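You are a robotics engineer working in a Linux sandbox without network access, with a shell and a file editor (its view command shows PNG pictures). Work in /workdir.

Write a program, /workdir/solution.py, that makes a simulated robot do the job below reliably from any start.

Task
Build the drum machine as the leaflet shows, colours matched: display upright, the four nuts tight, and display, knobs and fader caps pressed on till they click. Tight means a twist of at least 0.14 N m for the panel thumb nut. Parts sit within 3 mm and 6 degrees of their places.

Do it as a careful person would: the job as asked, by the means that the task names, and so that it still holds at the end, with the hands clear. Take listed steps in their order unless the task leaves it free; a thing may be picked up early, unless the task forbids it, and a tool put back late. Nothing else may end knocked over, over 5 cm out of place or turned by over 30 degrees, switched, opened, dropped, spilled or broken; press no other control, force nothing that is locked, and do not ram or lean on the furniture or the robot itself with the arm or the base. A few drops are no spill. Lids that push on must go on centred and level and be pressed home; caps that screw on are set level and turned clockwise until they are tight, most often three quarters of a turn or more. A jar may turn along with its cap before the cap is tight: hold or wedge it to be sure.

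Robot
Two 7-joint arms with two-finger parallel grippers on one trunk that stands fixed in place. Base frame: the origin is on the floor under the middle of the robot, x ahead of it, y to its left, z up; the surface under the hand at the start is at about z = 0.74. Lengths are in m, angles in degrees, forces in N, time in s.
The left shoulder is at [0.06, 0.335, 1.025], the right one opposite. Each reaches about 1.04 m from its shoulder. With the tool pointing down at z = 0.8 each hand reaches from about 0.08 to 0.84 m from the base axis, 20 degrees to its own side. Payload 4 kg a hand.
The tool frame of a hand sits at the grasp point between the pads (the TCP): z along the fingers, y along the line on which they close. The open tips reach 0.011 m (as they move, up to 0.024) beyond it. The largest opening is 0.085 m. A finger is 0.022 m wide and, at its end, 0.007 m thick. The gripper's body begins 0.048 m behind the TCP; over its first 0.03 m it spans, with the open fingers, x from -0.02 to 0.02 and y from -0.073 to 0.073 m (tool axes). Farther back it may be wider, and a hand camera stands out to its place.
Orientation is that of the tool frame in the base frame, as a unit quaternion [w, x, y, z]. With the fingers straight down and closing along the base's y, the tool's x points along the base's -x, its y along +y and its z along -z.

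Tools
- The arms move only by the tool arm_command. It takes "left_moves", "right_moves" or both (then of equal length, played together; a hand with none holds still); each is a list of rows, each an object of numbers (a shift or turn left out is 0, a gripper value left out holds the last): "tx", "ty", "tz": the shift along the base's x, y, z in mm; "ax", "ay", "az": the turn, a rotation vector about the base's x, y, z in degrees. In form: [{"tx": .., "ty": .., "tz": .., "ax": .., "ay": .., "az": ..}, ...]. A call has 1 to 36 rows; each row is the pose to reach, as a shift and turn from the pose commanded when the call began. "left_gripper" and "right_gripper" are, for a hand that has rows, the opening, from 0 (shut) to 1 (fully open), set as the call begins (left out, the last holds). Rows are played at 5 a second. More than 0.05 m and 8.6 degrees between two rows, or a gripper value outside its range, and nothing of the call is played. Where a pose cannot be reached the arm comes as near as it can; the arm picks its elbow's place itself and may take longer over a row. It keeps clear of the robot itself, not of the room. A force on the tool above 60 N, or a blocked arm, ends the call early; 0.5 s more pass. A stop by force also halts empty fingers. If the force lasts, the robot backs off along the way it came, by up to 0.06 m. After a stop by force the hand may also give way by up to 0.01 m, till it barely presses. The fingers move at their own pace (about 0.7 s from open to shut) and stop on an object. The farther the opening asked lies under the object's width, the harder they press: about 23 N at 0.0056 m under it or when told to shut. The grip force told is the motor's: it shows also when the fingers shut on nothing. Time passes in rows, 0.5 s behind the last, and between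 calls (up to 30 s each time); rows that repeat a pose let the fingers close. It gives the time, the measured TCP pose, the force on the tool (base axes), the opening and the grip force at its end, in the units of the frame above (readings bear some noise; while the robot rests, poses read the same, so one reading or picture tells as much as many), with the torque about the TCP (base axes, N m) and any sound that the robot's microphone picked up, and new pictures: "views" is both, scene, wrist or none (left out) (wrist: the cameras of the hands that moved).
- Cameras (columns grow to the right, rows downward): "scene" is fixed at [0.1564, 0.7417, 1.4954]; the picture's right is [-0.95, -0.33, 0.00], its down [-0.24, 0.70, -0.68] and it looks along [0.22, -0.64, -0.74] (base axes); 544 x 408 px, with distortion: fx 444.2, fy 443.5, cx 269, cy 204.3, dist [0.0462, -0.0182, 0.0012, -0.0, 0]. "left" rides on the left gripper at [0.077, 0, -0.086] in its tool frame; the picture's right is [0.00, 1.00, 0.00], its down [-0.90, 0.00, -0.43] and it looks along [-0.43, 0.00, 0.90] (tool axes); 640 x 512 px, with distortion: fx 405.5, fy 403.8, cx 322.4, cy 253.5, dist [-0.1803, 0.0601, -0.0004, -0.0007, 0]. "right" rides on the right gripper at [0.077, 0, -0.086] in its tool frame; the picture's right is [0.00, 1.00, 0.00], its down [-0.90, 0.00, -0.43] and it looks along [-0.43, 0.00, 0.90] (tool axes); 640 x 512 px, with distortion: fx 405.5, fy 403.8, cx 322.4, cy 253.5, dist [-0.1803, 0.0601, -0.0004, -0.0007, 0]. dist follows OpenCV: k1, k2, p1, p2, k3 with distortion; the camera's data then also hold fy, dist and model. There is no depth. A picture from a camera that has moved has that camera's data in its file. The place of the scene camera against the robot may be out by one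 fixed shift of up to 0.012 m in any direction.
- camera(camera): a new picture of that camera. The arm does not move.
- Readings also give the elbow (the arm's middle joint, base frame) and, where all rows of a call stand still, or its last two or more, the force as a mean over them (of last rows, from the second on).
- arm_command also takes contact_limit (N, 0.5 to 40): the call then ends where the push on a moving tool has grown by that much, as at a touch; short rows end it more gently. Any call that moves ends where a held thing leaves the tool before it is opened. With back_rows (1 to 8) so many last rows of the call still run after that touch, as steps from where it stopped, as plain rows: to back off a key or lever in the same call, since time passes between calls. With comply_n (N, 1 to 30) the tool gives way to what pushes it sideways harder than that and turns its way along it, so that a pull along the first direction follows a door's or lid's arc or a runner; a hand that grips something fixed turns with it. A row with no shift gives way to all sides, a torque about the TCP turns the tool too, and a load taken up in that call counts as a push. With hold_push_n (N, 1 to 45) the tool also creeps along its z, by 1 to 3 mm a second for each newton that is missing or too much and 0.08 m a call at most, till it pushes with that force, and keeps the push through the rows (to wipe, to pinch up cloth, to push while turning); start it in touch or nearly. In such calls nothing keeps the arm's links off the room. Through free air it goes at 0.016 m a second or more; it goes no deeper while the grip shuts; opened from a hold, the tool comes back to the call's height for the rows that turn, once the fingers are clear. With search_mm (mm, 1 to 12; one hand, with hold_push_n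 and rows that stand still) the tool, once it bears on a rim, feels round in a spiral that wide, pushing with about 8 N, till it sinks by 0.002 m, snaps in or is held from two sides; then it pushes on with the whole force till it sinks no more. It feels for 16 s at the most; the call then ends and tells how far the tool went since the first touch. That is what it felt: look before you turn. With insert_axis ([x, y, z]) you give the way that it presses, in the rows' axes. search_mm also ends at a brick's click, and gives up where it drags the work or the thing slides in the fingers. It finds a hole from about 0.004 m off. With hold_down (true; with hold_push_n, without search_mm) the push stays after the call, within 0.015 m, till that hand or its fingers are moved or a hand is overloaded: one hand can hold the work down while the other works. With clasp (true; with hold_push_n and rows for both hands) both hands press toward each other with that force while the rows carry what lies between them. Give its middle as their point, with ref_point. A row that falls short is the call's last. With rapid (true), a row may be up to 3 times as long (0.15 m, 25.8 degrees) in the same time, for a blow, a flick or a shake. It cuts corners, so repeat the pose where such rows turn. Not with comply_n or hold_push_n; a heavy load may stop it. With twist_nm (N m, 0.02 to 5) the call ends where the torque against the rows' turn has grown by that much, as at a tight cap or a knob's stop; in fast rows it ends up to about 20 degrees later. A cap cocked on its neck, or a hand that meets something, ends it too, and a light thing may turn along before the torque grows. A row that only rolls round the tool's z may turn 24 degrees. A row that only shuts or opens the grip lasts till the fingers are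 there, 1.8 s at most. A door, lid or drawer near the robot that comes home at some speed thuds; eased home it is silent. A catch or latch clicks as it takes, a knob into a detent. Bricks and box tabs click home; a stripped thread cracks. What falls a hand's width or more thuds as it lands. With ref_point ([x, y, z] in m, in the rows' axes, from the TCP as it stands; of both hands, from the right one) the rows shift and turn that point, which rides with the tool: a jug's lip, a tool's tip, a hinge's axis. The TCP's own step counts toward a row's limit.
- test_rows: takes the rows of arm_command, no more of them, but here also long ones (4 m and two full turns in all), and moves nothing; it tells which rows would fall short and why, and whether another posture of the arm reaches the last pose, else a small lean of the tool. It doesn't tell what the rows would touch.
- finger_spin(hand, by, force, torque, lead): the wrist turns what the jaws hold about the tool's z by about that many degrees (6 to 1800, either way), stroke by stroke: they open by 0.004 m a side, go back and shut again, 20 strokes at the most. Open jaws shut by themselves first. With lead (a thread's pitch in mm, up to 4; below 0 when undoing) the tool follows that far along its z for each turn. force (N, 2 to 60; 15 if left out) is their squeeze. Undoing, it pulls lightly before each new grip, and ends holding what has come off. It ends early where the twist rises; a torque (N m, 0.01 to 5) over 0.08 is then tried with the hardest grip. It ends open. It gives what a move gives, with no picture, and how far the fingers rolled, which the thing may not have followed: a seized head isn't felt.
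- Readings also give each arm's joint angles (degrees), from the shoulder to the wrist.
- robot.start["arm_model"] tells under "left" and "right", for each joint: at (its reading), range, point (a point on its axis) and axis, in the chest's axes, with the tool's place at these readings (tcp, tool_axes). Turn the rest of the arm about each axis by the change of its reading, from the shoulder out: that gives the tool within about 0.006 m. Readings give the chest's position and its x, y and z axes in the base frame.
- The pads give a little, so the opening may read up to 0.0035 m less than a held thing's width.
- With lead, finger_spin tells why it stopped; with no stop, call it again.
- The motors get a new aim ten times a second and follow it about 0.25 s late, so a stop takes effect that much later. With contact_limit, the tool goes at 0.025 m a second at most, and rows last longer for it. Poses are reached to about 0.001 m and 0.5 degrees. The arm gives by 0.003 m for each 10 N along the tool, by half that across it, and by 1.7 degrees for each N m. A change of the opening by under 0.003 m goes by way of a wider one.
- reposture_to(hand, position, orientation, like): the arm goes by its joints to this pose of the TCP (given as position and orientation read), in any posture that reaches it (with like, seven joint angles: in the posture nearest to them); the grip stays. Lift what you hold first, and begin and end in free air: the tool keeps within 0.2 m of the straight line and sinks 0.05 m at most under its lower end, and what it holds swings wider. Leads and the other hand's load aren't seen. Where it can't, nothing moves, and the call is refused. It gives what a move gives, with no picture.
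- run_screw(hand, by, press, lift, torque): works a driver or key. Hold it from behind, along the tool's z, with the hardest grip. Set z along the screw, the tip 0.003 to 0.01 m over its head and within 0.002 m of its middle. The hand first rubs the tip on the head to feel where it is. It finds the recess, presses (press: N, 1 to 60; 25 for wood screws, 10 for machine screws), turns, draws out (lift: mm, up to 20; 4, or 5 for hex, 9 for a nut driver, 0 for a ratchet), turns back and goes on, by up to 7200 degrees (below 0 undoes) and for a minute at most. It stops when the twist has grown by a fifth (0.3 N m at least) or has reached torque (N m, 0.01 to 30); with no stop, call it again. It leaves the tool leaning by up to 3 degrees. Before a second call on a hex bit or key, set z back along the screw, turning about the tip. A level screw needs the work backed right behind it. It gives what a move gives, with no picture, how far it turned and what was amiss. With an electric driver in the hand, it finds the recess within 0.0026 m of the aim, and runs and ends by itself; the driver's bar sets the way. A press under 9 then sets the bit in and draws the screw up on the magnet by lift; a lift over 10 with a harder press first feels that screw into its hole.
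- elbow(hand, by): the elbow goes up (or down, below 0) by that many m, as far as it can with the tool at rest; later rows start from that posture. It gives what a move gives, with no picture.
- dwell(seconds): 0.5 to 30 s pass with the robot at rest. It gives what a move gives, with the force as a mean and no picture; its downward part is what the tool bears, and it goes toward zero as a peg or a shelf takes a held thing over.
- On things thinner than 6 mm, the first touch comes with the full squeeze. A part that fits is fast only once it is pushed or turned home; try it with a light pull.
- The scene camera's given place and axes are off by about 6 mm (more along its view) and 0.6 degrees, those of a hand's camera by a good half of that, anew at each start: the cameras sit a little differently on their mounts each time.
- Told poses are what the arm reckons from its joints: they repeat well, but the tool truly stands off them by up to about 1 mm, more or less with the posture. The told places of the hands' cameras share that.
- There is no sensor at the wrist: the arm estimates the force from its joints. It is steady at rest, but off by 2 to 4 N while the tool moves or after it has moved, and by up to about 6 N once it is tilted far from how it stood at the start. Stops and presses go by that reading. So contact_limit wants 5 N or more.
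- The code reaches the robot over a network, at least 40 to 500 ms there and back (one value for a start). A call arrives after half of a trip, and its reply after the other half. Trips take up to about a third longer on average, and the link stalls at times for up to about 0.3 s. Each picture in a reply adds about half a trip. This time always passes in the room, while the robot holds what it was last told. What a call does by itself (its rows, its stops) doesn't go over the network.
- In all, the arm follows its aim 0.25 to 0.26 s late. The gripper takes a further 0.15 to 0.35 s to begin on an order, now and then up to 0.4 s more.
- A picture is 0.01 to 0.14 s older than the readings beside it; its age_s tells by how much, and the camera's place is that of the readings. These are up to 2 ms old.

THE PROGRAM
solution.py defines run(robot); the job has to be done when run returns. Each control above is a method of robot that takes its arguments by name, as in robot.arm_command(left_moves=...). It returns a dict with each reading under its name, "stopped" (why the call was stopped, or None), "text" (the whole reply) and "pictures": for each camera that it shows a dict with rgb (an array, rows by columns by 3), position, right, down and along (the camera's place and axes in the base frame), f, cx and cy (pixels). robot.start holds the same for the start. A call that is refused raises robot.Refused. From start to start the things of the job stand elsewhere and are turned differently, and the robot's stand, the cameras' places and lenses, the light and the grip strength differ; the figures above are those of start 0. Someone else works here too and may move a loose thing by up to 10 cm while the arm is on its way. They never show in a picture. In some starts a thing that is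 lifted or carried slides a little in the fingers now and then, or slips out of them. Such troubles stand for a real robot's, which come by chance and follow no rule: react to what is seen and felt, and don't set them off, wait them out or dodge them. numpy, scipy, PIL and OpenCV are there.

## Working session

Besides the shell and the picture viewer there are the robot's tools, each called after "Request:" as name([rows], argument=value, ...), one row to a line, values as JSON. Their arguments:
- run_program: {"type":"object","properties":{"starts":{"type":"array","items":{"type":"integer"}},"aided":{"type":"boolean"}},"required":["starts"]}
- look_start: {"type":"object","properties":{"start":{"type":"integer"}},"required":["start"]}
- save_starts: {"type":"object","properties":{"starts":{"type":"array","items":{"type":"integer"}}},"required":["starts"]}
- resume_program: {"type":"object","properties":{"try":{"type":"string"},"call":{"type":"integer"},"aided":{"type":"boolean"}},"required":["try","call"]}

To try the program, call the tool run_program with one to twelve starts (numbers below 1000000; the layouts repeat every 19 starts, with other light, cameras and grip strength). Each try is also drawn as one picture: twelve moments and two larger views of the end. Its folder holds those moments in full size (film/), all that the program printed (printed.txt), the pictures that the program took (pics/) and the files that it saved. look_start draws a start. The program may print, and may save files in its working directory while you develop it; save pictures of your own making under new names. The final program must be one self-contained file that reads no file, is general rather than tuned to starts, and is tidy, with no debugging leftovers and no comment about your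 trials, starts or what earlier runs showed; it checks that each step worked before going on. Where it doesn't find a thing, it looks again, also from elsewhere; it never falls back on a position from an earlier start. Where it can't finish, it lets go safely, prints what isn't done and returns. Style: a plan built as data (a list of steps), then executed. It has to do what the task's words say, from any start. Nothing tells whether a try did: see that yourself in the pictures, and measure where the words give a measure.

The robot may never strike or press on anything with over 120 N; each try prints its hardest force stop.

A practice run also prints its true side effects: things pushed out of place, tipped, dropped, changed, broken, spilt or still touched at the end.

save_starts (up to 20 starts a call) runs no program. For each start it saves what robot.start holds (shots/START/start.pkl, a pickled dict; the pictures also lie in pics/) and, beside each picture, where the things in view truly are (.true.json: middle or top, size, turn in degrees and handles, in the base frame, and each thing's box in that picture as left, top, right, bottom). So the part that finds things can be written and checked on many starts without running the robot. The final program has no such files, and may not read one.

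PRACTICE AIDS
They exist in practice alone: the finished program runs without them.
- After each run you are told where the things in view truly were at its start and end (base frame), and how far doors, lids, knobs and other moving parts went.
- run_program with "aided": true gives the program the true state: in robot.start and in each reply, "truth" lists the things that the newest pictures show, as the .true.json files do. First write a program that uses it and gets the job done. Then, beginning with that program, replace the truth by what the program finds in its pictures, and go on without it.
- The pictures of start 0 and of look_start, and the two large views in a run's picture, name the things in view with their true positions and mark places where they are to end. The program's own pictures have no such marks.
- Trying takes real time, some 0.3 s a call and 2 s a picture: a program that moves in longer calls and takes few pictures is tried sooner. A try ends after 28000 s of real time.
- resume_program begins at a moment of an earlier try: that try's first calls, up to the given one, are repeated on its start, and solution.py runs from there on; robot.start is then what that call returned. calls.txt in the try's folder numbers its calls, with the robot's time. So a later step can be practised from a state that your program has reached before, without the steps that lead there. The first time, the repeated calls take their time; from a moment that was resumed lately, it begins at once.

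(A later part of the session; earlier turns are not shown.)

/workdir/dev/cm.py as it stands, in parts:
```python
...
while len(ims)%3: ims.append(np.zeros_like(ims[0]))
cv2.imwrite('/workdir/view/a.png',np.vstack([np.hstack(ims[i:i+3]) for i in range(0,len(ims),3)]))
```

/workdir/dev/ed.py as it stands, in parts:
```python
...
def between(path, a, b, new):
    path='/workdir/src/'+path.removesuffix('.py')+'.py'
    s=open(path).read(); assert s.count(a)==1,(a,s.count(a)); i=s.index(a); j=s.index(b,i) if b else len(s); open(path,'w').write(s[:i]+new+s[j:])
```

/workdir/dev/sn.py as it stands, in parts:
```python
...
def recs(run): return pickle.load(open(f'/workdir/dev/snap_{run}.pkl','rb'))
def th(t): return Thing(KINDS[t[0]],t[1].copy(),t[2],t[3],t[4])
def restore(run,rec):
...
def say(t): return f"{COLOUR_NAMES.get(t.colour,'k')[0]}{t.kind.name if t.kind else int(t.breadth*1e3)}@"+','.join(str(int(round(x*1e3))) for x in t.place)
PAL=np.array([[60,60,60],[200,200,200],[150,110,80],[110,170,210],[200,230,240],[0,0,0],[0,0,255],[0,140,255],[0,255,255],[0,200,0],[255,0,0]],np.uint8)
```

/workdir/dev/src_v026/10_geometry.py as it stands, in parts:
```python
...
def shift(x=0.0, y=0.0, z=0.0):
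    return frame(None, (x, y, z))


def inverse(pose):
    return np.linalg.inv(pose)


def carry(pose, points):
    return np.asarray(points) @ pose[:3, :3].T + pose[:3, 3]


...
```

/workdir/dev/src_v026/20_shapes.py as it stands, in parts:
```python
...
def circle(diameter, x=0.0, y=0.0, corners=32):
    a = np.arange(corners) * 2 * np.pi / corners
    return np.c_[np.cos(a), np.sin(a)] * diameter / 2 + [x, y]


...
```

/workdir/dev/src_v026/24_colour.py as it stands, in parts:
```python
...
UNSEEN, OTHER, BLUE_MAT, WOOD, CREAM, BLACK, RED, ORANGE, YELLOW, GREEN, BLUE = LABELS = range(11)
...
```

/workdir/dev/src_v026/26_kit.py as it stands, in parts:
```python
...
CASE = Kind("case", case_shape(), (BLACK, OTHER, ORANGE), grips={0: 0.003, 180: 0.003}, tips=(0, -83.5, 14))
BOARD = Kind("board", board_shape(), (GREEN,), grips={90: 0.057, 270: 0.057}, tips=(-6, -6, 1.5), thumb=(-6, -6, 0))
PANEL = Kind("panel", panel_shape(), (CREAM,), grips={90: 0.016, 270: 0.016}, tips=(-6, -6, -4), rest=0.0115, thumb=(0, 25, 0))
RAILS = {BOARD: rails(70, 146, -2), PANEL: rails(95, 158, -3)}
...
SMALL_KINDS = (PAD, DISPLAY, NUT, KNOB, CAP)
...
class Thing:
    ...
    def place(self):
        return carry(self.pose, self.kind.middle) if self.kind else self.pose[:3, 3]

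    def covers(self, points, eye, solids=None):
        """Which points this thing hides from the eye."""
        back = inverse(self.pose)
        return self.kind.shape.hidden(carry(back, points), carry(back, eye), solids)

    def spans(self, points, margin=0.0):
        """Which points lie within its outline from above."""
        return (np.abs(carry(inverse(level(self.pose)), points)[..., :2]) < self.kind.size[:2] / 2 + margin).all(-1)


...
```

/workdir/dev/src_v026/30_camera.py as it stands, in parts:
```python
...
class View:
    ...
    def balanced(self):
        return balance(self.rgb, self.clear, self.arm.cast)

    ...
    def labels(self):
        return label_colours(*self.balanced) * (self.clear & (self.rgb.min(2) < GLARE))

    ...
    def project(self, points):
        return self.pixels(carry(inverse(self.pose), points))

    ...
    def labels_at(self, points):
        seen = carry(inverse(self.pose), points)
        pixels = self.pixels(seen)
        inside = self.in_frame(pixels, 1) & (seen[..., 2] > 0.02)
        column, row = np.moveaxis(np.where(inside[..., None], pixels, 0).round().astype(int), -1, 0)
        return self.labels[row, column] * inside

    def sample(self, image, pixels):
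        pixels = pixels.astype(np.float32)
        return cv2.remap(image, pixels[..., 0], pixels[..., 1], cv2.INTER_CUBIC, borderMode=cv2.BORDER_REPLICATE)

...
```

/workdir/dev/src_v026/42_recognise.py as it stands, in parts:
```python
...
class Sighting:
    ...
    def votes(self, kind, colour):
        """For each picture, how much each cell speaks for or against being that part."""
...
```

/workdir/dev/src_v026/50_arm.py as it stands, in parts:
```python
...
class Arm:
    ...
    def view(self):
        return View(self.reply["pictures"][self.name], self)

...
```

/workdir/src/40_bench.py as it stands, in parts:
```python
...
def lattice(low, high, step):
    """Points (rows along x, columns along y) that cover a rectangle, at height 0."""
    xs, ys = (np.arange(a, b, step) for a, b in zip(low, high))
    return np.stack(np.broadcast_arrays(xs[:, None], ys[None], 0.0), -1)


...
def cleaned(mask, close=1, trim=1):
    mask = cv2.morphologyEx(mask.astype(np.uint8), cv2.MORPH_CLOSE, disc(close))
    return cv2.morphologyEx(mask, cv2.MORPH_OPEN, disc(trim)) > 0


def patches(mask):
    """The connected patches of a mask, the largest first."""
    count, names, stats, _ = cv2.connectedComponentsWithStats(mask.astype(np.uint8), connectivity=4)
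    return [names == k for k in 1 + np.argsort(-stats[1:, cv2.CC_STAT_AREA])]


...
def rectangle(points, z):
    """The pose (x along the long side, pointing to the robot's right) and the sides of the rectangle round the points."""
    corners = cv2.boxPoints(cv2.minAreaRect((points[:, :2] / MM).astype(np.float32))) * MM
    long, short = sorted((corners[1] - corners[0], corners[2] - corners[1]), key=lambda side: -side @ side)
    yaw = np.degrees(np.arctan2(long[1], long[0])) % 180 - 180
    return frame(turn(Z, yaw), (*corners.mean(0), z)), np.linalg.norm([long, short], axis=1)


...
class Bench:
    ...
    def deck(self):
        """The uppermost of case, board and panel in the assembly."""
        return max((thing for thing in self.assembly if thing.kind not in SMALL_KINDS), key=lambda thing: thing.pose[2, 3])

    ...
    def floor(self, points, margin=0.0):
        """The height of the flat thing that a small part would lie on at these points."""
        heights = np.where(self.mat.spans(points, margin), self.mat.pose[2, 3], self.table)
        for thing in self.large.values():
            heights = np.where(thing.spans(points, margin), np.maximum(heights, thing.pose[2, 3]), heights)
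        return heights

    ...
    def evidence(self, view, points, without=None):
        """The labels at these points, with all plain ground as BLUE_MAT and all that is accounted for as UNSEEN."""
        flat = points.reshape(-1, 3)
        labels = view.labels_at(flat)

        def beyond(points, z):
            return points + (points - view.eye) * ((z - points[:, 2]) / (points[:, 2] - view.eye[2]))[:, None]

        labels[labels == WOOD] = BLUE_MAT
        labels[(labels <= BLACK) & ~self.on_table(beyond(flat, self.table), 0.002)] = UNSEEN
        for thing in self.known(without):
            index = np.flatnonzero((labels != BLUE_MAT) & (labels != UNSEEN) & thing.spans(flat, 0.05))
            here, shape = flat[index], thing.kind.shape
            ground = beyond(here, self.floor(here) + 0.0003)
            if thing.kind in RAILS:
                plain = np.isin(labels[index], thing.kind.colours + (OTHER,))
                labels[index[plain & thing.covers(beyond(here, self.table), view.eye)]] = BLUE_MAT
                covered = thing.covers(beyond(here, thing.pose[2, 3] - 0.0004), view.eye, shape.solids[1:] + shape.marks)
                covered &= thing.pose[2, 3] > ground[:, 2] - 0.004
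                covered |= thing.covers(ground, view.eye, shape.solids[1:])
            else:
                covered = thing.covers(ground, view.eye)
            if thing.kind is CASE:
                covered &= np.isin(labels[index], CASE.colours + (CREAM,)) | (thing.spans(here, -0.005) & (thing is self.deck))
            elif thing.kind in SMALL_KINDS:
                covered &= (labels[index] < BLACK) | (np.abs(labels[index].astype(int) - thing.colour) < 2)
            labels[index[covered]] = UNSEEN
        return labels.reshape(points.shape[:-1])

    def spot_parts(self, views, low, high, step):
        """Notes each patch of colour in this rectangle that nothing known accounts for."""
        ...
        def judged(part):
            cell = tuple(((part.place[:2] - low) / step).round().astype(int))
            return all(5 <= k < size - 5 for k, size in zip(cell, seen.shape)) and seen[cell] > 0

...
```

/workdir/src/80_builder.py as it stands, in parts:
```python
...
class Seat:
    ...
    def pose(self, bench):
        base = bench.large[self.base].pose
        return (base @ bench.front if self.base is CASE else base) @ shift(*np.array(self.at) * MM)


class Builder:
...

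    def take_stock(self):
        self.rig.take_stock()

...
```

```bash
cd /workdir/dev; cat > ev.py <<'EOF'
"""ev.py run:n ... : the views of that spot_parts record laid out over the deck: photo, and evidence of each view"""
from sn import *
rows=[]
for a in sys.argv[1:]:
    run,n=a.split(':'); rec=[r for r in recs(run) if r['what']=='spot' and r['n']==int(n)][0]
    B,views=restore(run,rec); c=B.deck.place
    pts=lattice(c[:2]-[.11,.15],c[:2]+[.11,.15],0.001); pts[...,2]=B.floor(pts)+0.009
    ims=[cv2.remap(views[0].rgb[:,:,::-1],*np.moveaxis(views[0].project(pts).astype(np.float32),-1,0),1)]+[PAL[B.evidence(v,pts)] for v in views[:3]]
    B.spot_parts(views,rec['low'],rec['high'],rec['st'])
    new=[p for p in B.parts if not p.fitted and B.deck.spans(p.place,.01)]
    print(a,[say(p) for p in new])
    for p in new:
        u=((p.place[:2]-pts[0,0,:2])*1e3).astype(int); cv2.circle(ims[0],(int(u[1]),int(u[0])),int(p.breadth*600),(255,0,255),1)
    while len(ims)<4: ims.append(0*ims[0])
    rows.append(np.hstack([im[::-1,::-1] for im in ims]))
cv2.imwrite('/workdir/view/a.png',cv2.resize(np.vstack(rows),None,fx=1.5,fy=1.5,interpolation=0))
EOF
python ev.py 031_start80:809 031_start80:1050 031_start82:219 031_start82:452 031_start82:930; grep -n "#38[0-9]\]\|#39[0-9]\]\|#44[0-9]\]" ../runs/031_start88/log.txt | cut -c1-230 | head -40
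```

```text
031_start80:809 []
031_start80:1050 []
031_start82:219 ['g10@564,47,760']
031_start82:452 ['g13@394,-66,758', 'g11@394,-40,758', 'g9@394,-99,758']
031_start82:930 ['opad@430,18,775']
258:[1280 #381]     grasped w0.0192
259:[1282 #383] DEV DROP yellow nut [641, 227, 782] t0 stage 3/12 [612, 200, 851]
260:[1284 #384] !! SETBACK dev drop
261:[1306 #391]     seen 2v at [441, -70, 758]: 1.88 e0.75 yellow nut [443, -71, 755] t2 | 1.72 e0.58 yellow nut [443, -70, 754] t7
262:[1306 #391]   plan yellow nut [443, -71, 755] t0: left seat cost0.1 w0.019/0.027 lean0
263:[1310 #392]     confirm s0.67 [-0.1, -0.0, -0.0] hd-0.2 t0.0
264:[1315 #394]     grasped w0.0185
265:[1320 #396]     in hand [-0.2, -0.1, -0.1] hd-0.0 t0.0
266:[1320 #396]     confirm>deck s0.87 [1.6, 1.9, 0.6] hd0.1 t0.0
267:[1323 #397]     lowered True [-0.2, 0.6, 4.3] hd-0.3 t0.2 F[-1.9, -0.8, 3.2]
268:[1326 #399]     looks_seated>deck s0.82 [-0.2, -0.1, 0.1] hd-0.0 t0.0
269:[1326 #399]     looks_seated s0.77 [-2.2, -1.5, -3.0] hd3.1 t0.0
283:[1486 #440]     study>deck s0.84 [-1.1, -1.4, -0.2] hd-0.1 t0.0
284:[1486 #440]     seen 2v at [594, 181, 786]: 1.14 e0.40 yellow knob [592, 183, 785] t135 | 1.13 e0.40 yellow nut [594, 184, 783] t14
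285:[1490 #441]     study>deck s0.86 [-0.1, 0.1, 0.0] hd-0.0 t0.0
286:[1490 #441]     seen 3v at [594, 181, 786]: 1.14 e0.41 yellow knob [592, 183, 784] t148 | 1.11 e0.38 yellow nut [594, 184, 783] t6
287:[1503 #443]     seen 2v at [443, -141, 757]: 1.86 e0.65 green knob [444, -142, 758] t1 | 1.41 e0.64 green knob [444, -141, 756] t180
288:[1509 #445]     seen 2v at [435, -174, 755]: 1.94 e0.74 blue knob [437, -173, 758] t0 | 1.52 e0.78 blue knob [438, -173, 756] t180Traceback (most recent call last):
  File "/workdir/dev/ev.py", line 16, in <module>
    cv2.imwrite('/workdir/view/a.png',cv2.resize(np.vstack(rows),None,fx=1.5,fy=1.5,interpolation=0))
                                                 ~~~~~~~~~^^^^^^
    return _nx.concatenate(arrs, 0, dtype=dtype, casting=casting)
           ~~~~~~~~~~~~~~~^^^^^^^^^^^^^^^^^^^^^^^^^^^^^^^^^^^^^^^
ValueError: all the input array dimensions except for the concatenation axis must match exactly, but along dimension 1, the array at index 0 has size 1200 and the array at index 1 has size 1204
```

View /workdir/view/a.png

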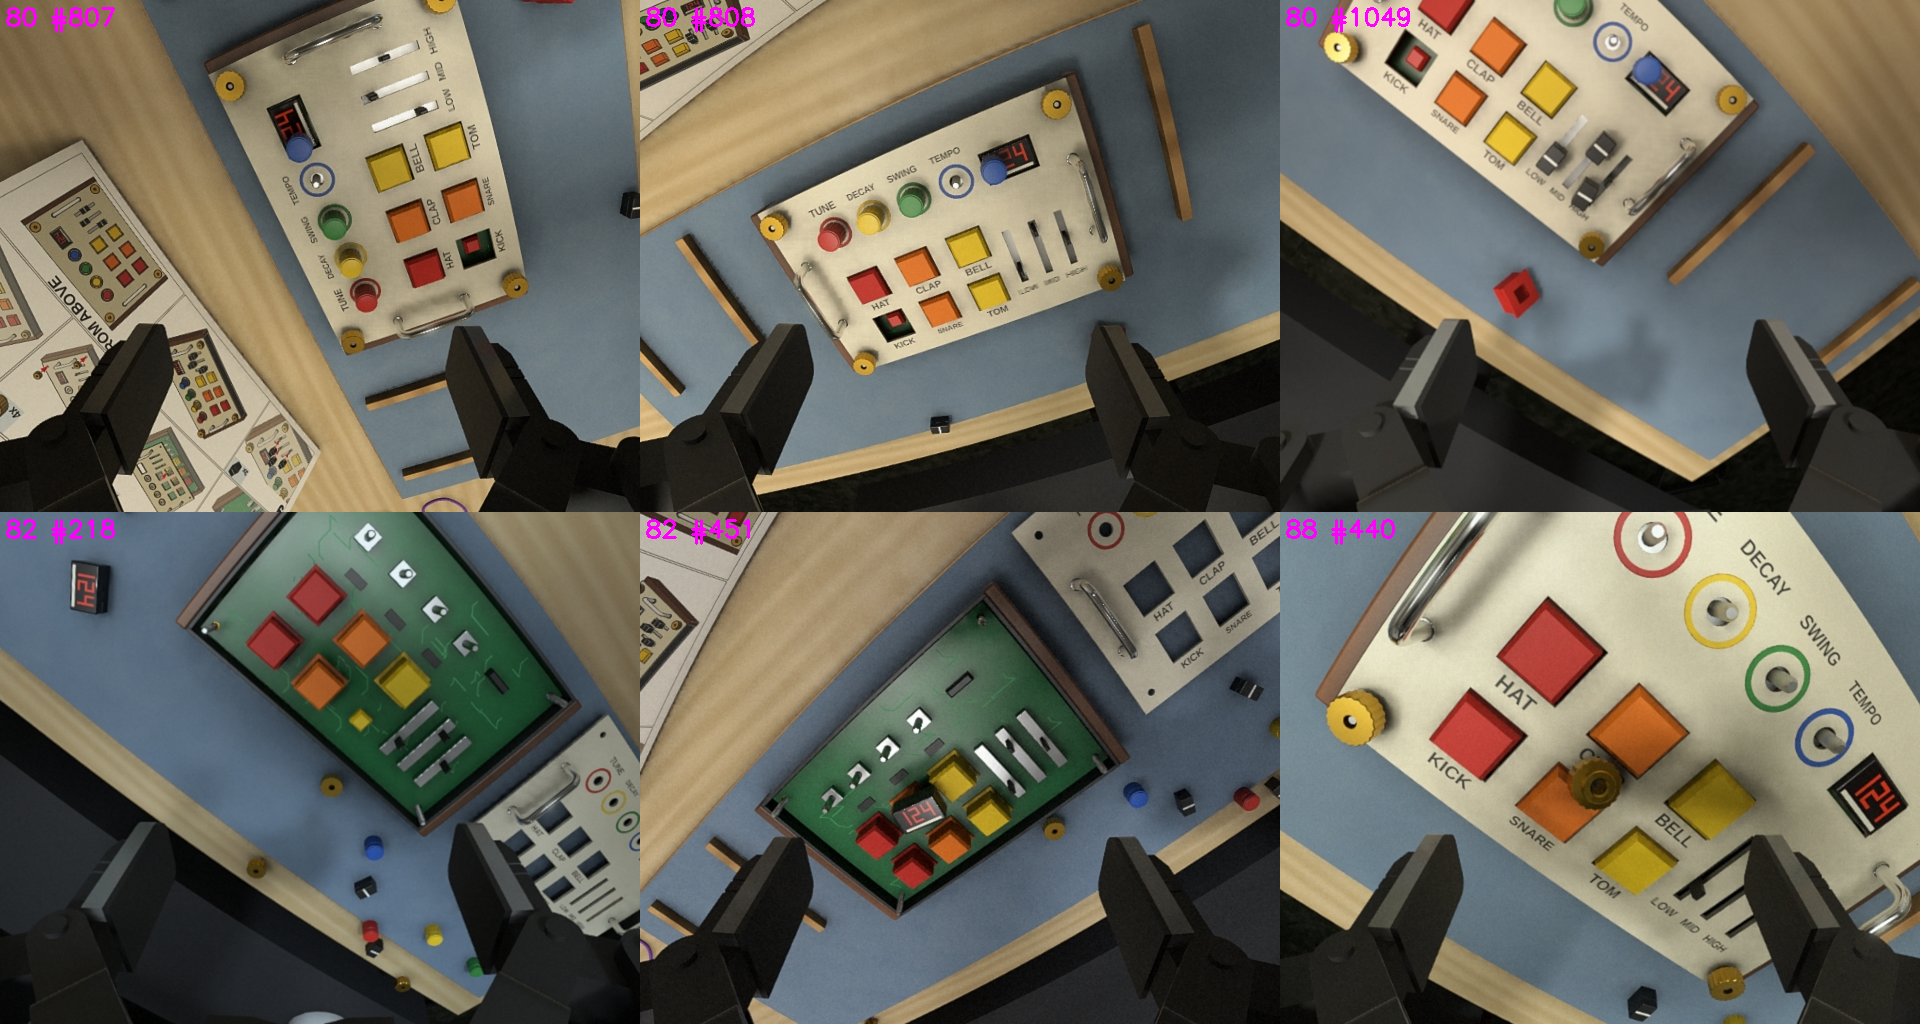

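```bash
cd /workdir/dev; sed -i 's/c\[:2\]+\[.11,.15\],0.001)/c[:2]+[.1095,.1495],0.001)/' ev.py; python ev.py 031_start80:809 031_start80:1050 031_start82:219 031_start82:452 031_start82:930
```

```text
031_start80:809 []
031_start80:1050 []
031_start82:219 ['g10@564,47,760']
031_start82:452 ['g13@394,-66,758', 'g11@394,-40,758', 'g9@394,-99,758']
031_start82:930 ['opad@430,18,775']
```

View /workdir/view/a.png

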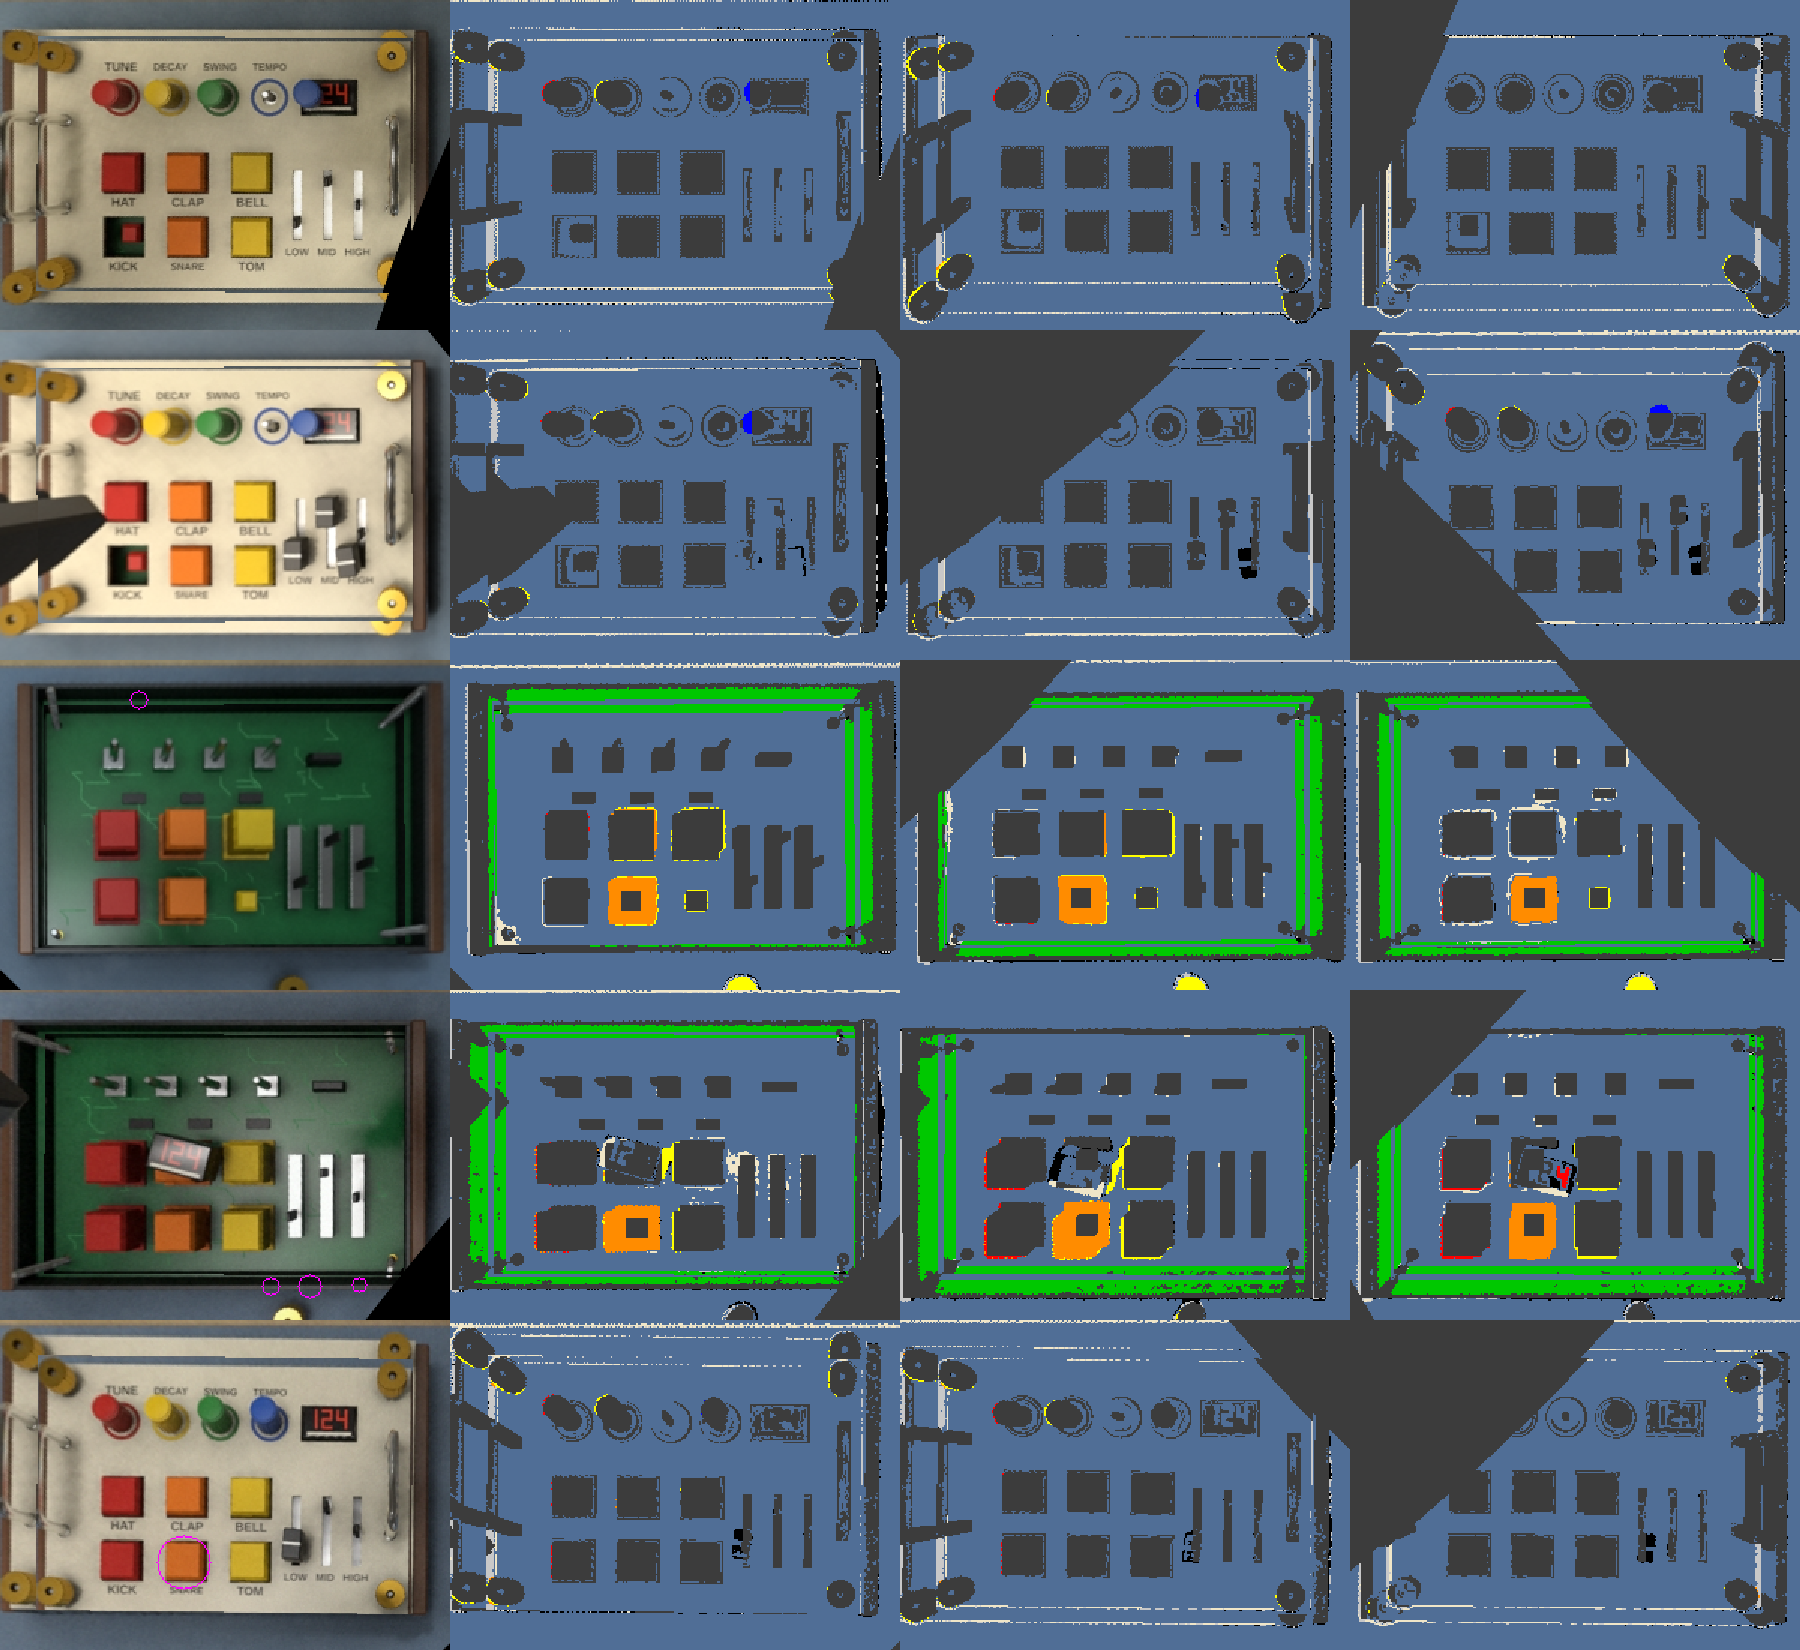

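```bash
cd /workdir/dev; cat > ev2.py <<'EOF'
from sn import *
rows=[]
for a in sys.argv[1:]:
    run,n=a.split(':'); rec=[r for r in recs(run) if r['what']=='spot' and r['n']==int(n)][0]
    B,views=restore(run,rec); c=B.deck.place
    pts=lattice(c[:2]-[.11,.15],c[:2]+[.1095,.1495],0.001); pts[...,2]=B.deck.pose[2,3]+0.009
    ims=[]
    for v in views[:3]:
        L=v.sample(v.balanced[1],v.project(pts)); lab=v.labels_at(pts)
        on=B.deck.spans(pts,-0.01)&(lab==CREAM); ref=np.median(L[on]) if on.sum()>50 else .33
        print(a,round(float(ref),2),np.round(np.percentile(L[on],[2,20,80,98]),2) if on.sum()>50 else '')
        im=cv2.applyColorMap((np.clip((L-ref+1.2)/1.6,0,1)*8).astype(np.uint8)*31,cv2.COLORMAP_JET); im[lab==UNSEEN]=80
        ims+=[im,PAL[lab]]
    rows.append(np.hstack([im[::-1,::-1] for im in ims]))
cv2.imwrite('/workdir/view/a.png',np.vstack(rows))
EOF
python ev2.py 031_start80:1050 031_start80:1053 031_start82:930 031_start82:951 031_start82:972 031_start88:883 031_start78:750
```

```text
031_start80:1050 0.43 [-0.03  0.34  0.48  0.53]
031_start80:1050 0.43 [-0.02  0.3   0.52  0.57]
031_start80:1050 0.42 [-0.01  0.31  0.48  0.53]
031_start80:1053 0.42 [-0.02  0.31  0.48  0.53]
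031_start80:1053 0.43 [-0.01  0.31  0.52  0.57]
031_start80:1053 0.43 [-0.03  0.34  0.48  0.53]
031_start82:930 0.43 [0.03 0.32 0.47 0.51]
031_start82:930 0.41 [-0.02  0.3   0.46  0.52]
031_start82:930 0.39 [-0.03  0.25  0.51  0.6 ]
031_start82:951 0.46 [0.02 0.37 0.5  0.55]
031_start82:951 0.44 [-0.02  0.35  0.48  0.53]
031_start82:951 0.44 [-0.01  0.32  0.56  0.62]
031_start82:972 0.32 [-0.26  0.11  0.4   0.44]
031_start82:972 0.33 
031_start82:972 0.33 
031_start88:883 0.31 [-0.05  0.19  0.43  0.5 ]
031_start88:883 0.34 [-0.05  0.23  0.47  0.51]
031_start88:883 0.36 [-0.04  0.25  0.51  0.58]
031_start78:750 0.31 [-0.11  0.24  0.35  0.41]
031_start78:750 0.48 [0.33 0.45 0.49 0.58]
031_start78:750 0.38 [-0.07  0.31  0.42  0.47]
```

View /workdir/view/a.png

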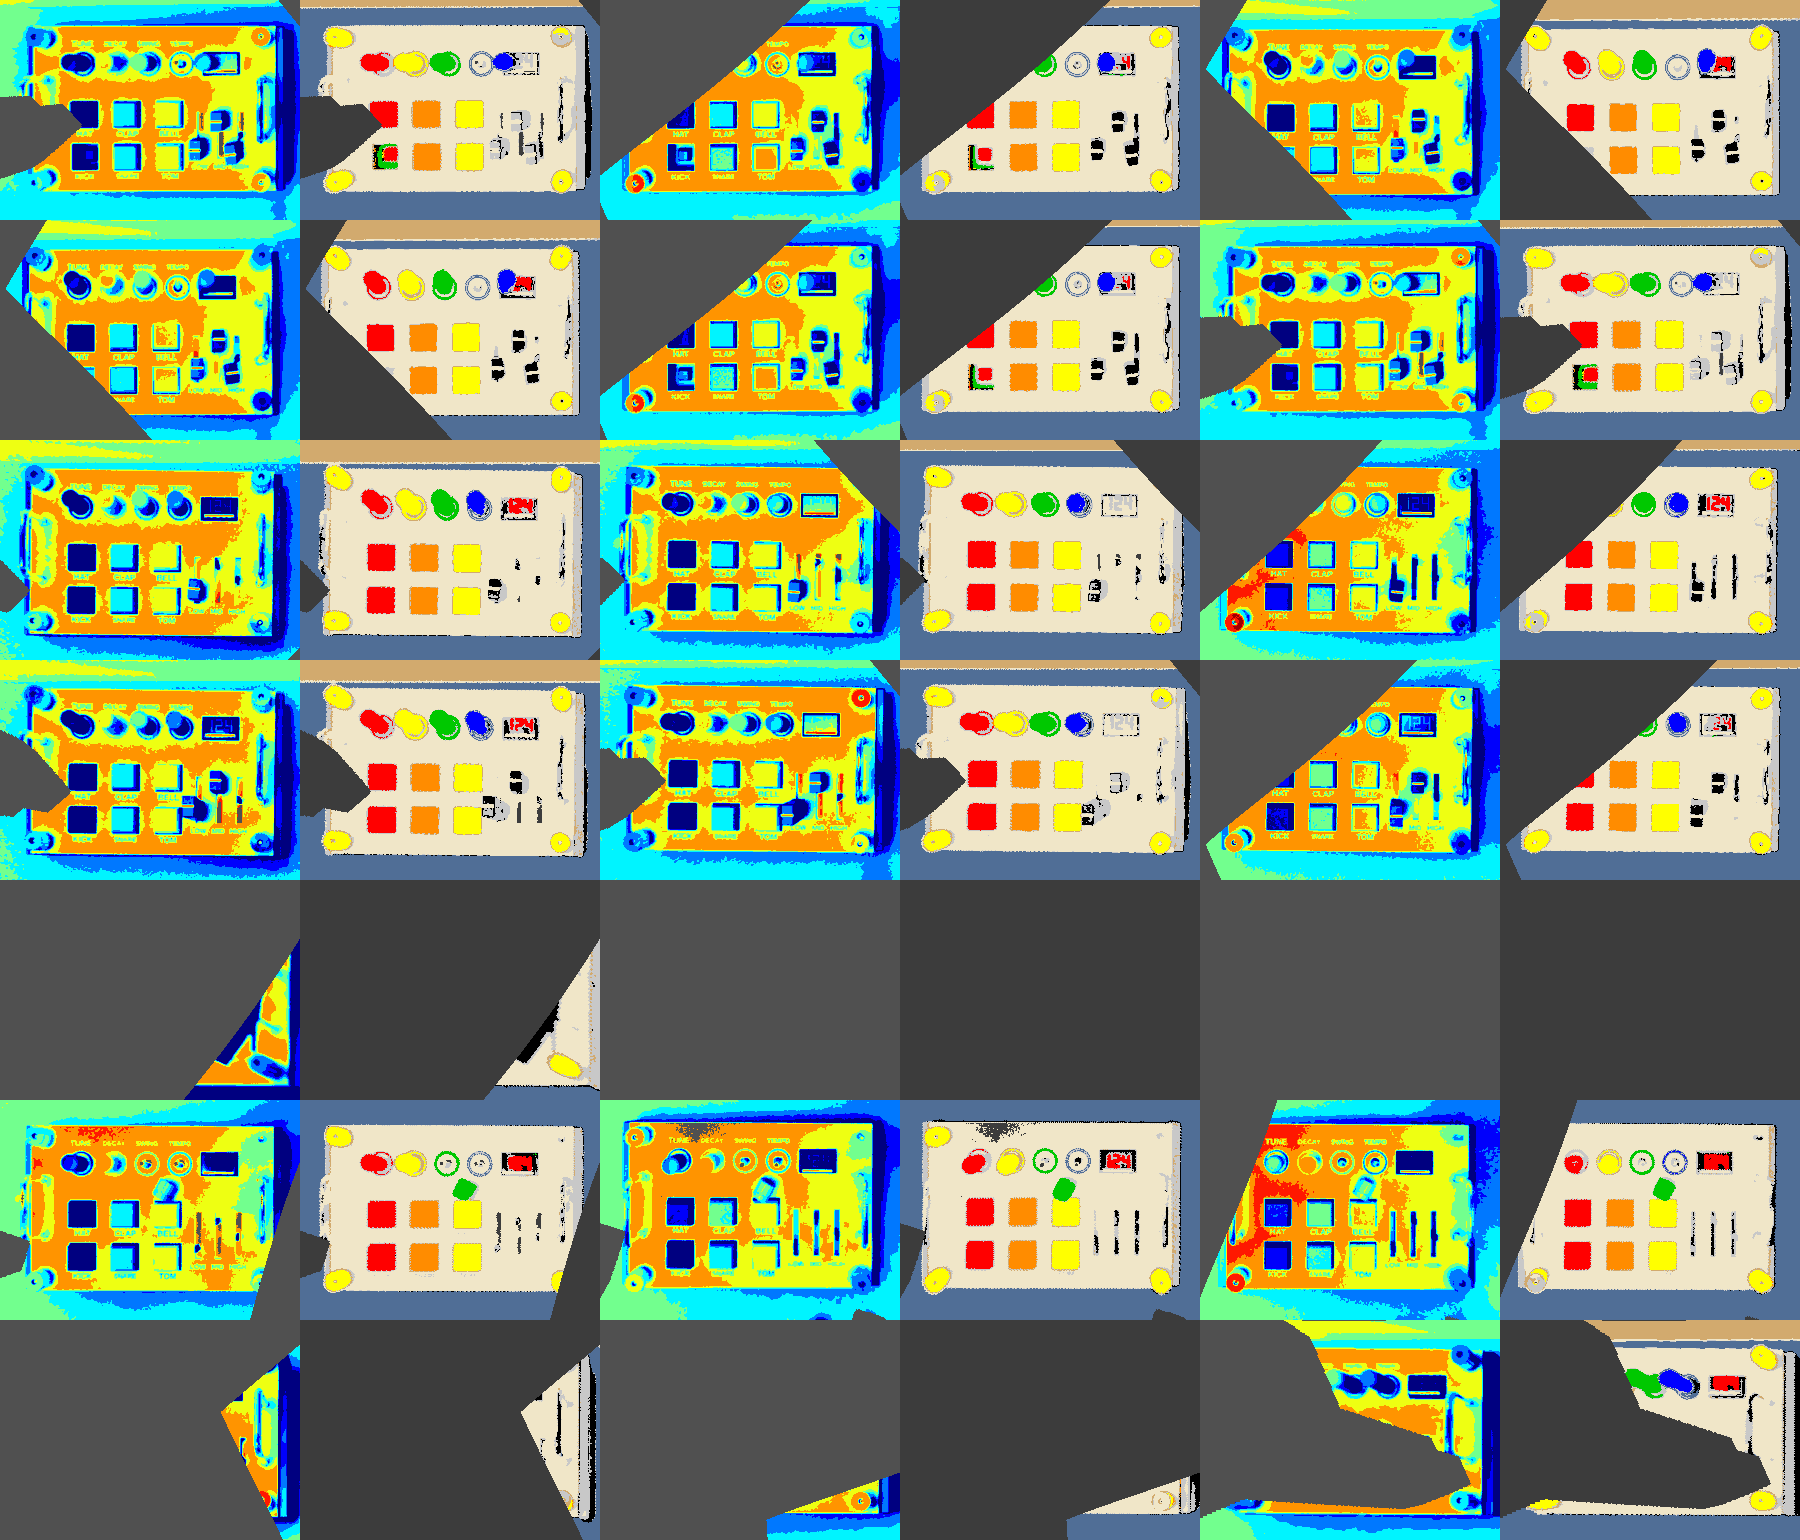

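```bash
cd /workdir/dev; cp -r ../src src_v031; python - <<'EOF'
from ed import *
between('40_bench.py','            if thing.kind in RAILS:\n                plain','            elif thing.kind in SMALL_KINDS:\n                covered &=','''            if thing.kind in RAILS:
                if thing is self.deck or not thing.fitted:
                    behind = thing.covers(beyond(here, self.table), view.eye)
                    labels[index[behind & (labels[index] == OTHER)]] = BLACK if thing.kind is PANEL else BLUE_MAT
                    labels[index[behind & np.isin(labels[index], thing.kind.colours)]] = BLUE_MAT
                covered = thing.covers(beyond(here, thing.pose[2, 3] - 0.0004), view.eye, shape.marks) & (labels[index] < RED)
                covered &= thing.pose[2, 3] > ground[:, 2] - 0.004
                covered |= thing.covers(ground, view.eye, shape.solids[1:])
            else:
                covered = thing.covers(ground, view.eye)
            if thing.kind is CASE:
                reflected = (CREAM, GREEN) if self.deck.kind is BOARD else (CREAM,)
                covered &= np.isin(labels[index], CASE.colours + reflected) | (thing.spans(here, -0.005) & (thing is self.deck))
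''')
EOF
cat ed.py; sed -n '/def evidence/,$p' ../src/40_bench.py
```

```text
def sub(path, old, new):
    path='/workdir/src/'+path.removesuffix('.py')+'.py'
    s=open(path).read(); assert s.count(old)==1,(path,old,s.count(old)); open(path,'w').write(s.replace(old,new))
def between(path, a, b, new):
    path='/workdir/src/'+path.removesuffix('.py')+'.py'
    s=open(path).read(); assert s.count(a)==1,(a,s.count(a)); i=s.index(a); j=s.index(b,i) if b else len(s); open(path,'w').write(s[:i]+new+s[j:])
    def evidence(self, view, points, without=None):
        """The labels at these points, with all plain ground as BLUE_MAT and all that is accounted for as UNSEEN."""
        flat = points.reshape(-1, 3)
        labels = view.labels_at(flat)

        def beyond(points, z):
            return points + (points - view.eye) * ((z - points[:, 2]) / (points[:, 2] - view.eye[2]))[:, None]

        labels[labels == WOOD] = BLUE_MAT
        labels[(labels <= BLACK) & ~self.on_table(beyond(flat, self.table), 0.002)] = UNSEEN
        for thing in self.known(without):
            index = np.flatnonzero((labels != BLUE_MAT) & (labels != UNSEEN) & thing.spans(flat, 0.05))
            here, shape = flat[index], thing.kind.shape
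            ground = beyond(here, self.floor(here) + 0.0003)
            if thing.kind in RAILS:
                if thing is self.deck or not thing.fitted:
                    behind = thing.covers(beyond(here, self.table), view.eye)
                    labels[index[behind & (labels[index] == OTHER)]] = BLACK if thing.kind is PANEL else BLUE_MAT
                    labels[index[behind & np.isin(labels[index], thing.kind.colours)]] = BLUE_MAT
                covered = thing.covers(beyond(here, thing.pose[2, 3] - 0.0004), view.eye, shape.marks) & (labels[index] < RED)
                covered &= thing.pose[2, 3] > ground[:, 2] - 0.004
                covered |= thing.covers(ground, view.eye, shape.solids[1:])
            else:
                covered = thing.covers(ground, view.eye)
            if thing.kind is CASE:
                reflected = (CREAM, GREEN) if self.deck.kind is BOARD else (CREAM,)
                covered &= np.isin(labels[index], CASE.colours + reflected) | (thing.spans(here, -0.005) & (thing is self.deck))
            elif thing.kind in SMALL_KINDS:
                covered &= (labels[index] < BLACK) | (np.abs(labels[index].astype(int) - thing.colour) < 2)
            labels[index[covered]] = UNSEEN
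        return labels.reshape(points.shape[:-1])

    def spot_parts(self, views, low, high, step):
        """Notes each patch of colour in this rectangle that nothing known accounts for."""
        points = lattice(low, high, step)
        points[..., 2] = self.floor(points) + 0.009
        votes = tally(points, (self.evidence(view, points) for view in views))
        seen = votes[..., OTHER:].sum(-1)
        raised = (votes[..., BLUE_MAT] < 0.5 * seen) & self.on_table(points, -0.008) & ~self.is_cluttered(points)
        raised &= self.mat.spans(points, 0.16)
        colours = np.where(votes[..., RED:].sum(-1) >= 0.3 * seen, RED + votes[..., RED:].argmax(-1), BLACK)

        def judged(part):
            cell = tuple(((part.place[:2] - low) / step).round().astype(int))
            return all(5 <= k < size - 5 for k, size in zip(cell, seen.shape)) and seen[cell] > 0

        self.parts = [part for part in self.parts if part.kind or not judged(part)]
        for colour in range(BLACK, BLUE + 1):
            for patch in patches(cleaned(raised & (colours == colour), 0.002 / step, 0.007 / step)):
                breadth = np.sqrt(patch.sum()) * step
                share = votes[patch][:, colour].sum() / seen[patch].sum()
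                part = Thing(None, shift(*points[patch].mean(0)), colour, breadth)
                long, short = rectangle(points[patch], 0)[1]
                if 0.009 < breadth < 0.07 and long < 3 * short and share > 0.2 and judged(part):
                    self.parts.append(part)
```

```bash
cd /workdir/dev; python - <<'EOF'
from ed import *
between('40_bench.py','        def judged(part):',None,'''        def cell(part):
            return tuple(((part.place[:2] - low) / step).round().astype(int))

        def inside(part):
            return all(5 <= k < size - 5 for k, size in zip(cell(part), seen.shape))

        self.parts = [part for part in self.parts if part.kind or not (inside(part) and seen[cell(part)] > 0)]
        for colour in range(BLACK, BLUE + 1):
            mask = raised & (colours == colour)
            mask |= cleaned(cleaned(mask, 1, 0.0035 / step), 0.014 / step) & (seen == 0)
            for patch in patches(cleaned(mask, 0.002 / step, 0.007 / step)):
                breadth = np.sqrt(patch.sum()) * step
                share = votes[patch][:, colour].sum() / max(seen[patch].sum(), 1)
                part = Thing(None, shift(*points[patch].mean(0)), colour, breadth)
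                long, short = rectangle(points[patch], 0)[1]
                if 0.009 < breadth < 0.07 and long < 3 * short and share > 0.2 and inside(part):
                    self.parts.append(part)
''')
EOF
cat > cmp.py <<'EOF'
"""cmp.py RUN.. : spot_parts with the current source against what the run found"""
from sn import *
def newonly(before,after): return [p for p in after if p.kind is None and not any(q.kind is None and np.allclose(p.place,q.place) for q in before)]
for run in sys.argv[1:]:
    tot=[0,0,0]; seenstock=0
    for rec in recs(run):
        if rec['what']!='spot': continue
        if rec['who']=='take_stock':
            seenstock+=1
            if seenstock%4!=1: continue
        B,views=restore(run,rec); before=list(B.parts)
        old=newonly(before,[th(t) for t in rec['after']]); B.spot_parts(views,rec['low'],rec['high'],rec['st']); new=newonly(before,B.parts)
        close=lambda p,qs:any(q.colour==p.colour and np.linalg.norm(p.place-q.place)<0.008 for q in qs)
        gained=[p for p in new if not close(p,old)]; lost=[p for p in old if not close(p,new)]
        tot[0]+=1; tot[1]+=len(gained); tot[2]+=len(lost)
        def loc(p):
            for k in (PANEL,BOARD,CASE):
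                t=B.large[k]
                if t.spans(p.place,0.012): return say(p).split('@')[0]+f"@{k.name[0].upper()}{'' if t in B.assembly else 'l'}"+str(np.round(carry(inverse(t.pose),p.place)[:2]*1e3).astype(int).tolist()).replace(' ','')
            return say(p)
        if gained or lost: print(run[-2:],rec['n'],rec['who'][:6],rec['step'][8:],'+',*map(loc,gained),'-',*map(loc,lost),flush=True)
    print(run,tot)
EOF
cat snapA.log; (python cmp.py 031_start80 031_start78 > cmpA.log 2>&1 &); python cmp.py 031_start82 031_start88 > cmpB.log 2>&1; cat cmpB.log | cut -c1-200
```

```text
82 23 take_s  small parts + g16@215,-454,749 g10@248,-464,749 g10@296,-465,749 g9@213,-383,749 -
82 89 search rear orange pad + - g10@B[-127,-55]
82 102 search rear orange pad + o31@B[-28,-6] -
82 121 search rear orange pad + - g10@B[-107,-86]
82 124 study rear orange pad + - o10@B[-36,-17]
82 164 search rear yellow pad + - g9@B[127,-28]
82 219 search front orange pad + o31@B[-28,-50] - g10@B[-57,84]
82 226 search front orange pad + o31@B[-30,-49] -
82 267 search front orange pad + o30@B[-28,-49] - g10@B[-127,-59] g9@B[127,12] g9@B[127,-3]
82 288 search front orange pad + o31@B[-29,-50] -
82 291 search front orange pad + o31@B[-29,-49] -
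82 314 search front orange pad + o31@B[-29,-48] -
82 323 take_s front orange pad + o32@B[-28,-50] g18@Pl[-4,46] g12@218,-461,749 -
82 326 search front orange pad + o30@B[-27,-49] - g13@B[127,-60] g12@B[126,-36]
82 340 search front orange pad + o31@B[-29,-49] -
82 359 search front orange pad + o31@B[-29,-49] -
82 373 search front orange pad + o30@B[-27,-50] - g10@B[127,28] g9@B[-109,86]
82 384 take_s front orange pad + o31@B[-28,-48] g18@Pl[-8,47] g13@215,-455,749 g10@255,-463,749 g9@213,-415,749 g9@314,-462,749 -
82 387 search front orange pad + o31@B[-29,-49] -
82 430 search front yellow pad + o29@B[-31,-47] - g63@B[-62,48] g9@B[122,-58]
82 433 study front yellow pad + o32@B[-28,-50] -
82 452 search display + o35@B[-28,-50] - g13@B[57,-87] g11@B[31,-87] g9@B[90,-87]
82 455 search display + o35@B[-28,-50] -
82 470 search display + o32@B[-25,-51] -
82 482 study display + k14@Pl[-105,9] -
82 484 study display + k10@B[-18,-13] o25@B[-29,-45] -
82 487 search display + o31@B[-28,-50] -
82 490 search display + o35@B[-28,-50] - g12@B[101,-87] g9@B[81,-87]
82 500 take_s display + o32@B[-30,-49] g18@Pl[-5,47] g10@656,-463,749 -
82 503 search display + o33@B[-27,-50] -
82 518 search display + o33@B[-26,-50] -
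82 521 search display + o34@B[-28,-50] - g9@B[123,39]
82 759 search rear right nut + g10@P[-3,55] -
82 761 study rear right nut + k16@P[104,-1] -
82 930 search left fader cap + k15@P[50,-39] -
82 951 search right fader cap + k9@P[57,-39] -
82 975 search right fader cap + k9@P[57,-37] g11@P[3,38] -
82 985 take_s right fader cap + k13@P[115,71] k12@P[133,-79] k11@P[58,-42] k10@P[110,-74] g12@222,-468,749 g10@275,-468,749 g10@470,-469,749 g9@517,-467,749 -
82 992 search right fader cap + g12@P[3,38] -
82 1043 search right fader cap + k10@P[57,-39] g12@P[3,38] -
82 1057 search right fader cap + k10@P[57,-39] -
82 1066 take_s right fader cap + k10@P[59,-41] k9@P[-111,-78] g11@216,-459,749 g10@244,-465,749 -
82 1071 search right fader cap + k10@P[58,-38] g10@P[6,42] -
82 1074 search right fader cap + k11@P[58,-39] g12@P[4,38] -
82 1092 search right fader cap + k11@P[57,-39] g12@P[3,37] -
82 1100 search right fader cap + k10@P[58,-39] -
82 1112 search right fader cap + k10@P[58,-39] -
82 1126 search right fader cap + g11@P[2,37] -
82 1136 take_s right fader cap + k12@P[114,-74] g11@217,-462,749 g10@P[-3,37] g9@296,-465,749 g9@614,-463,749 -
031_start82 [133, 77, 20]
88 22 take_s  small parts + g14@Pl[-7,45] -
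88 241 study rear left nut + y11@P[-131,79] -
88 448 search rear right nut + k10@P[112,-66] g10@P[-2,38] -
88 473 search rear right nut + g12@P[-1,53] g10@P[-5,38] -
88 493 search rear right nut + g9@P[3,54] -
88 513 search rear right nut + g9@P[-7,38] -
88 522 take_s rear right nut + k13@P[110,-69] g19@P[-8,44] g12@372,-320,749 -
88 525 study rear right nut + - o14@439,-326,749
88 536 search rear right nut + g11@P[-2,54] -
88 549 search rear right nut + g10@P[1,54] -
88 563 search rear right nut + g9@P[-7,39] -
88 587 take_s rear right nut + g10@P[-5,52] -
88 699 search green knob + g18@P[18,32] -
88 702 search green knob + g18@P[19,32] g10@P[-5,56] -
88 723 search green knob + g18@P[20,31] g9@P[-8,56] -
88 733 take_s green knob + g20@P[18,31] g14@P[-6,44] g10@353,661,749 g10@768,-320,749 -
88 740 search green knob + g18@P[20,31] g12@P[-4,53] -
88 758 search green knob + g18@P[19,30] -
88 772 search green knob + g18@P[20,31] -
88 792 search green knob + g18@P[20,31] -
88 802 take_s green knob + k10@P[109,-68] g18@P[-8,44] g18@P[20,31] -
88 819 search green knob + g18@P[21,30] g12@P[-4,54] -
88 832 search green knob + g18@P[20,31] g10@P[-5,56] -
88 845 search green knob + g18@P[19,31] -
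88 880 study blue knob + g19@P[15,20] g16@P[-3,48] -
88 883 search blue knob + g19@P[15,20] -
031_start88 [99, 40, 1]
```

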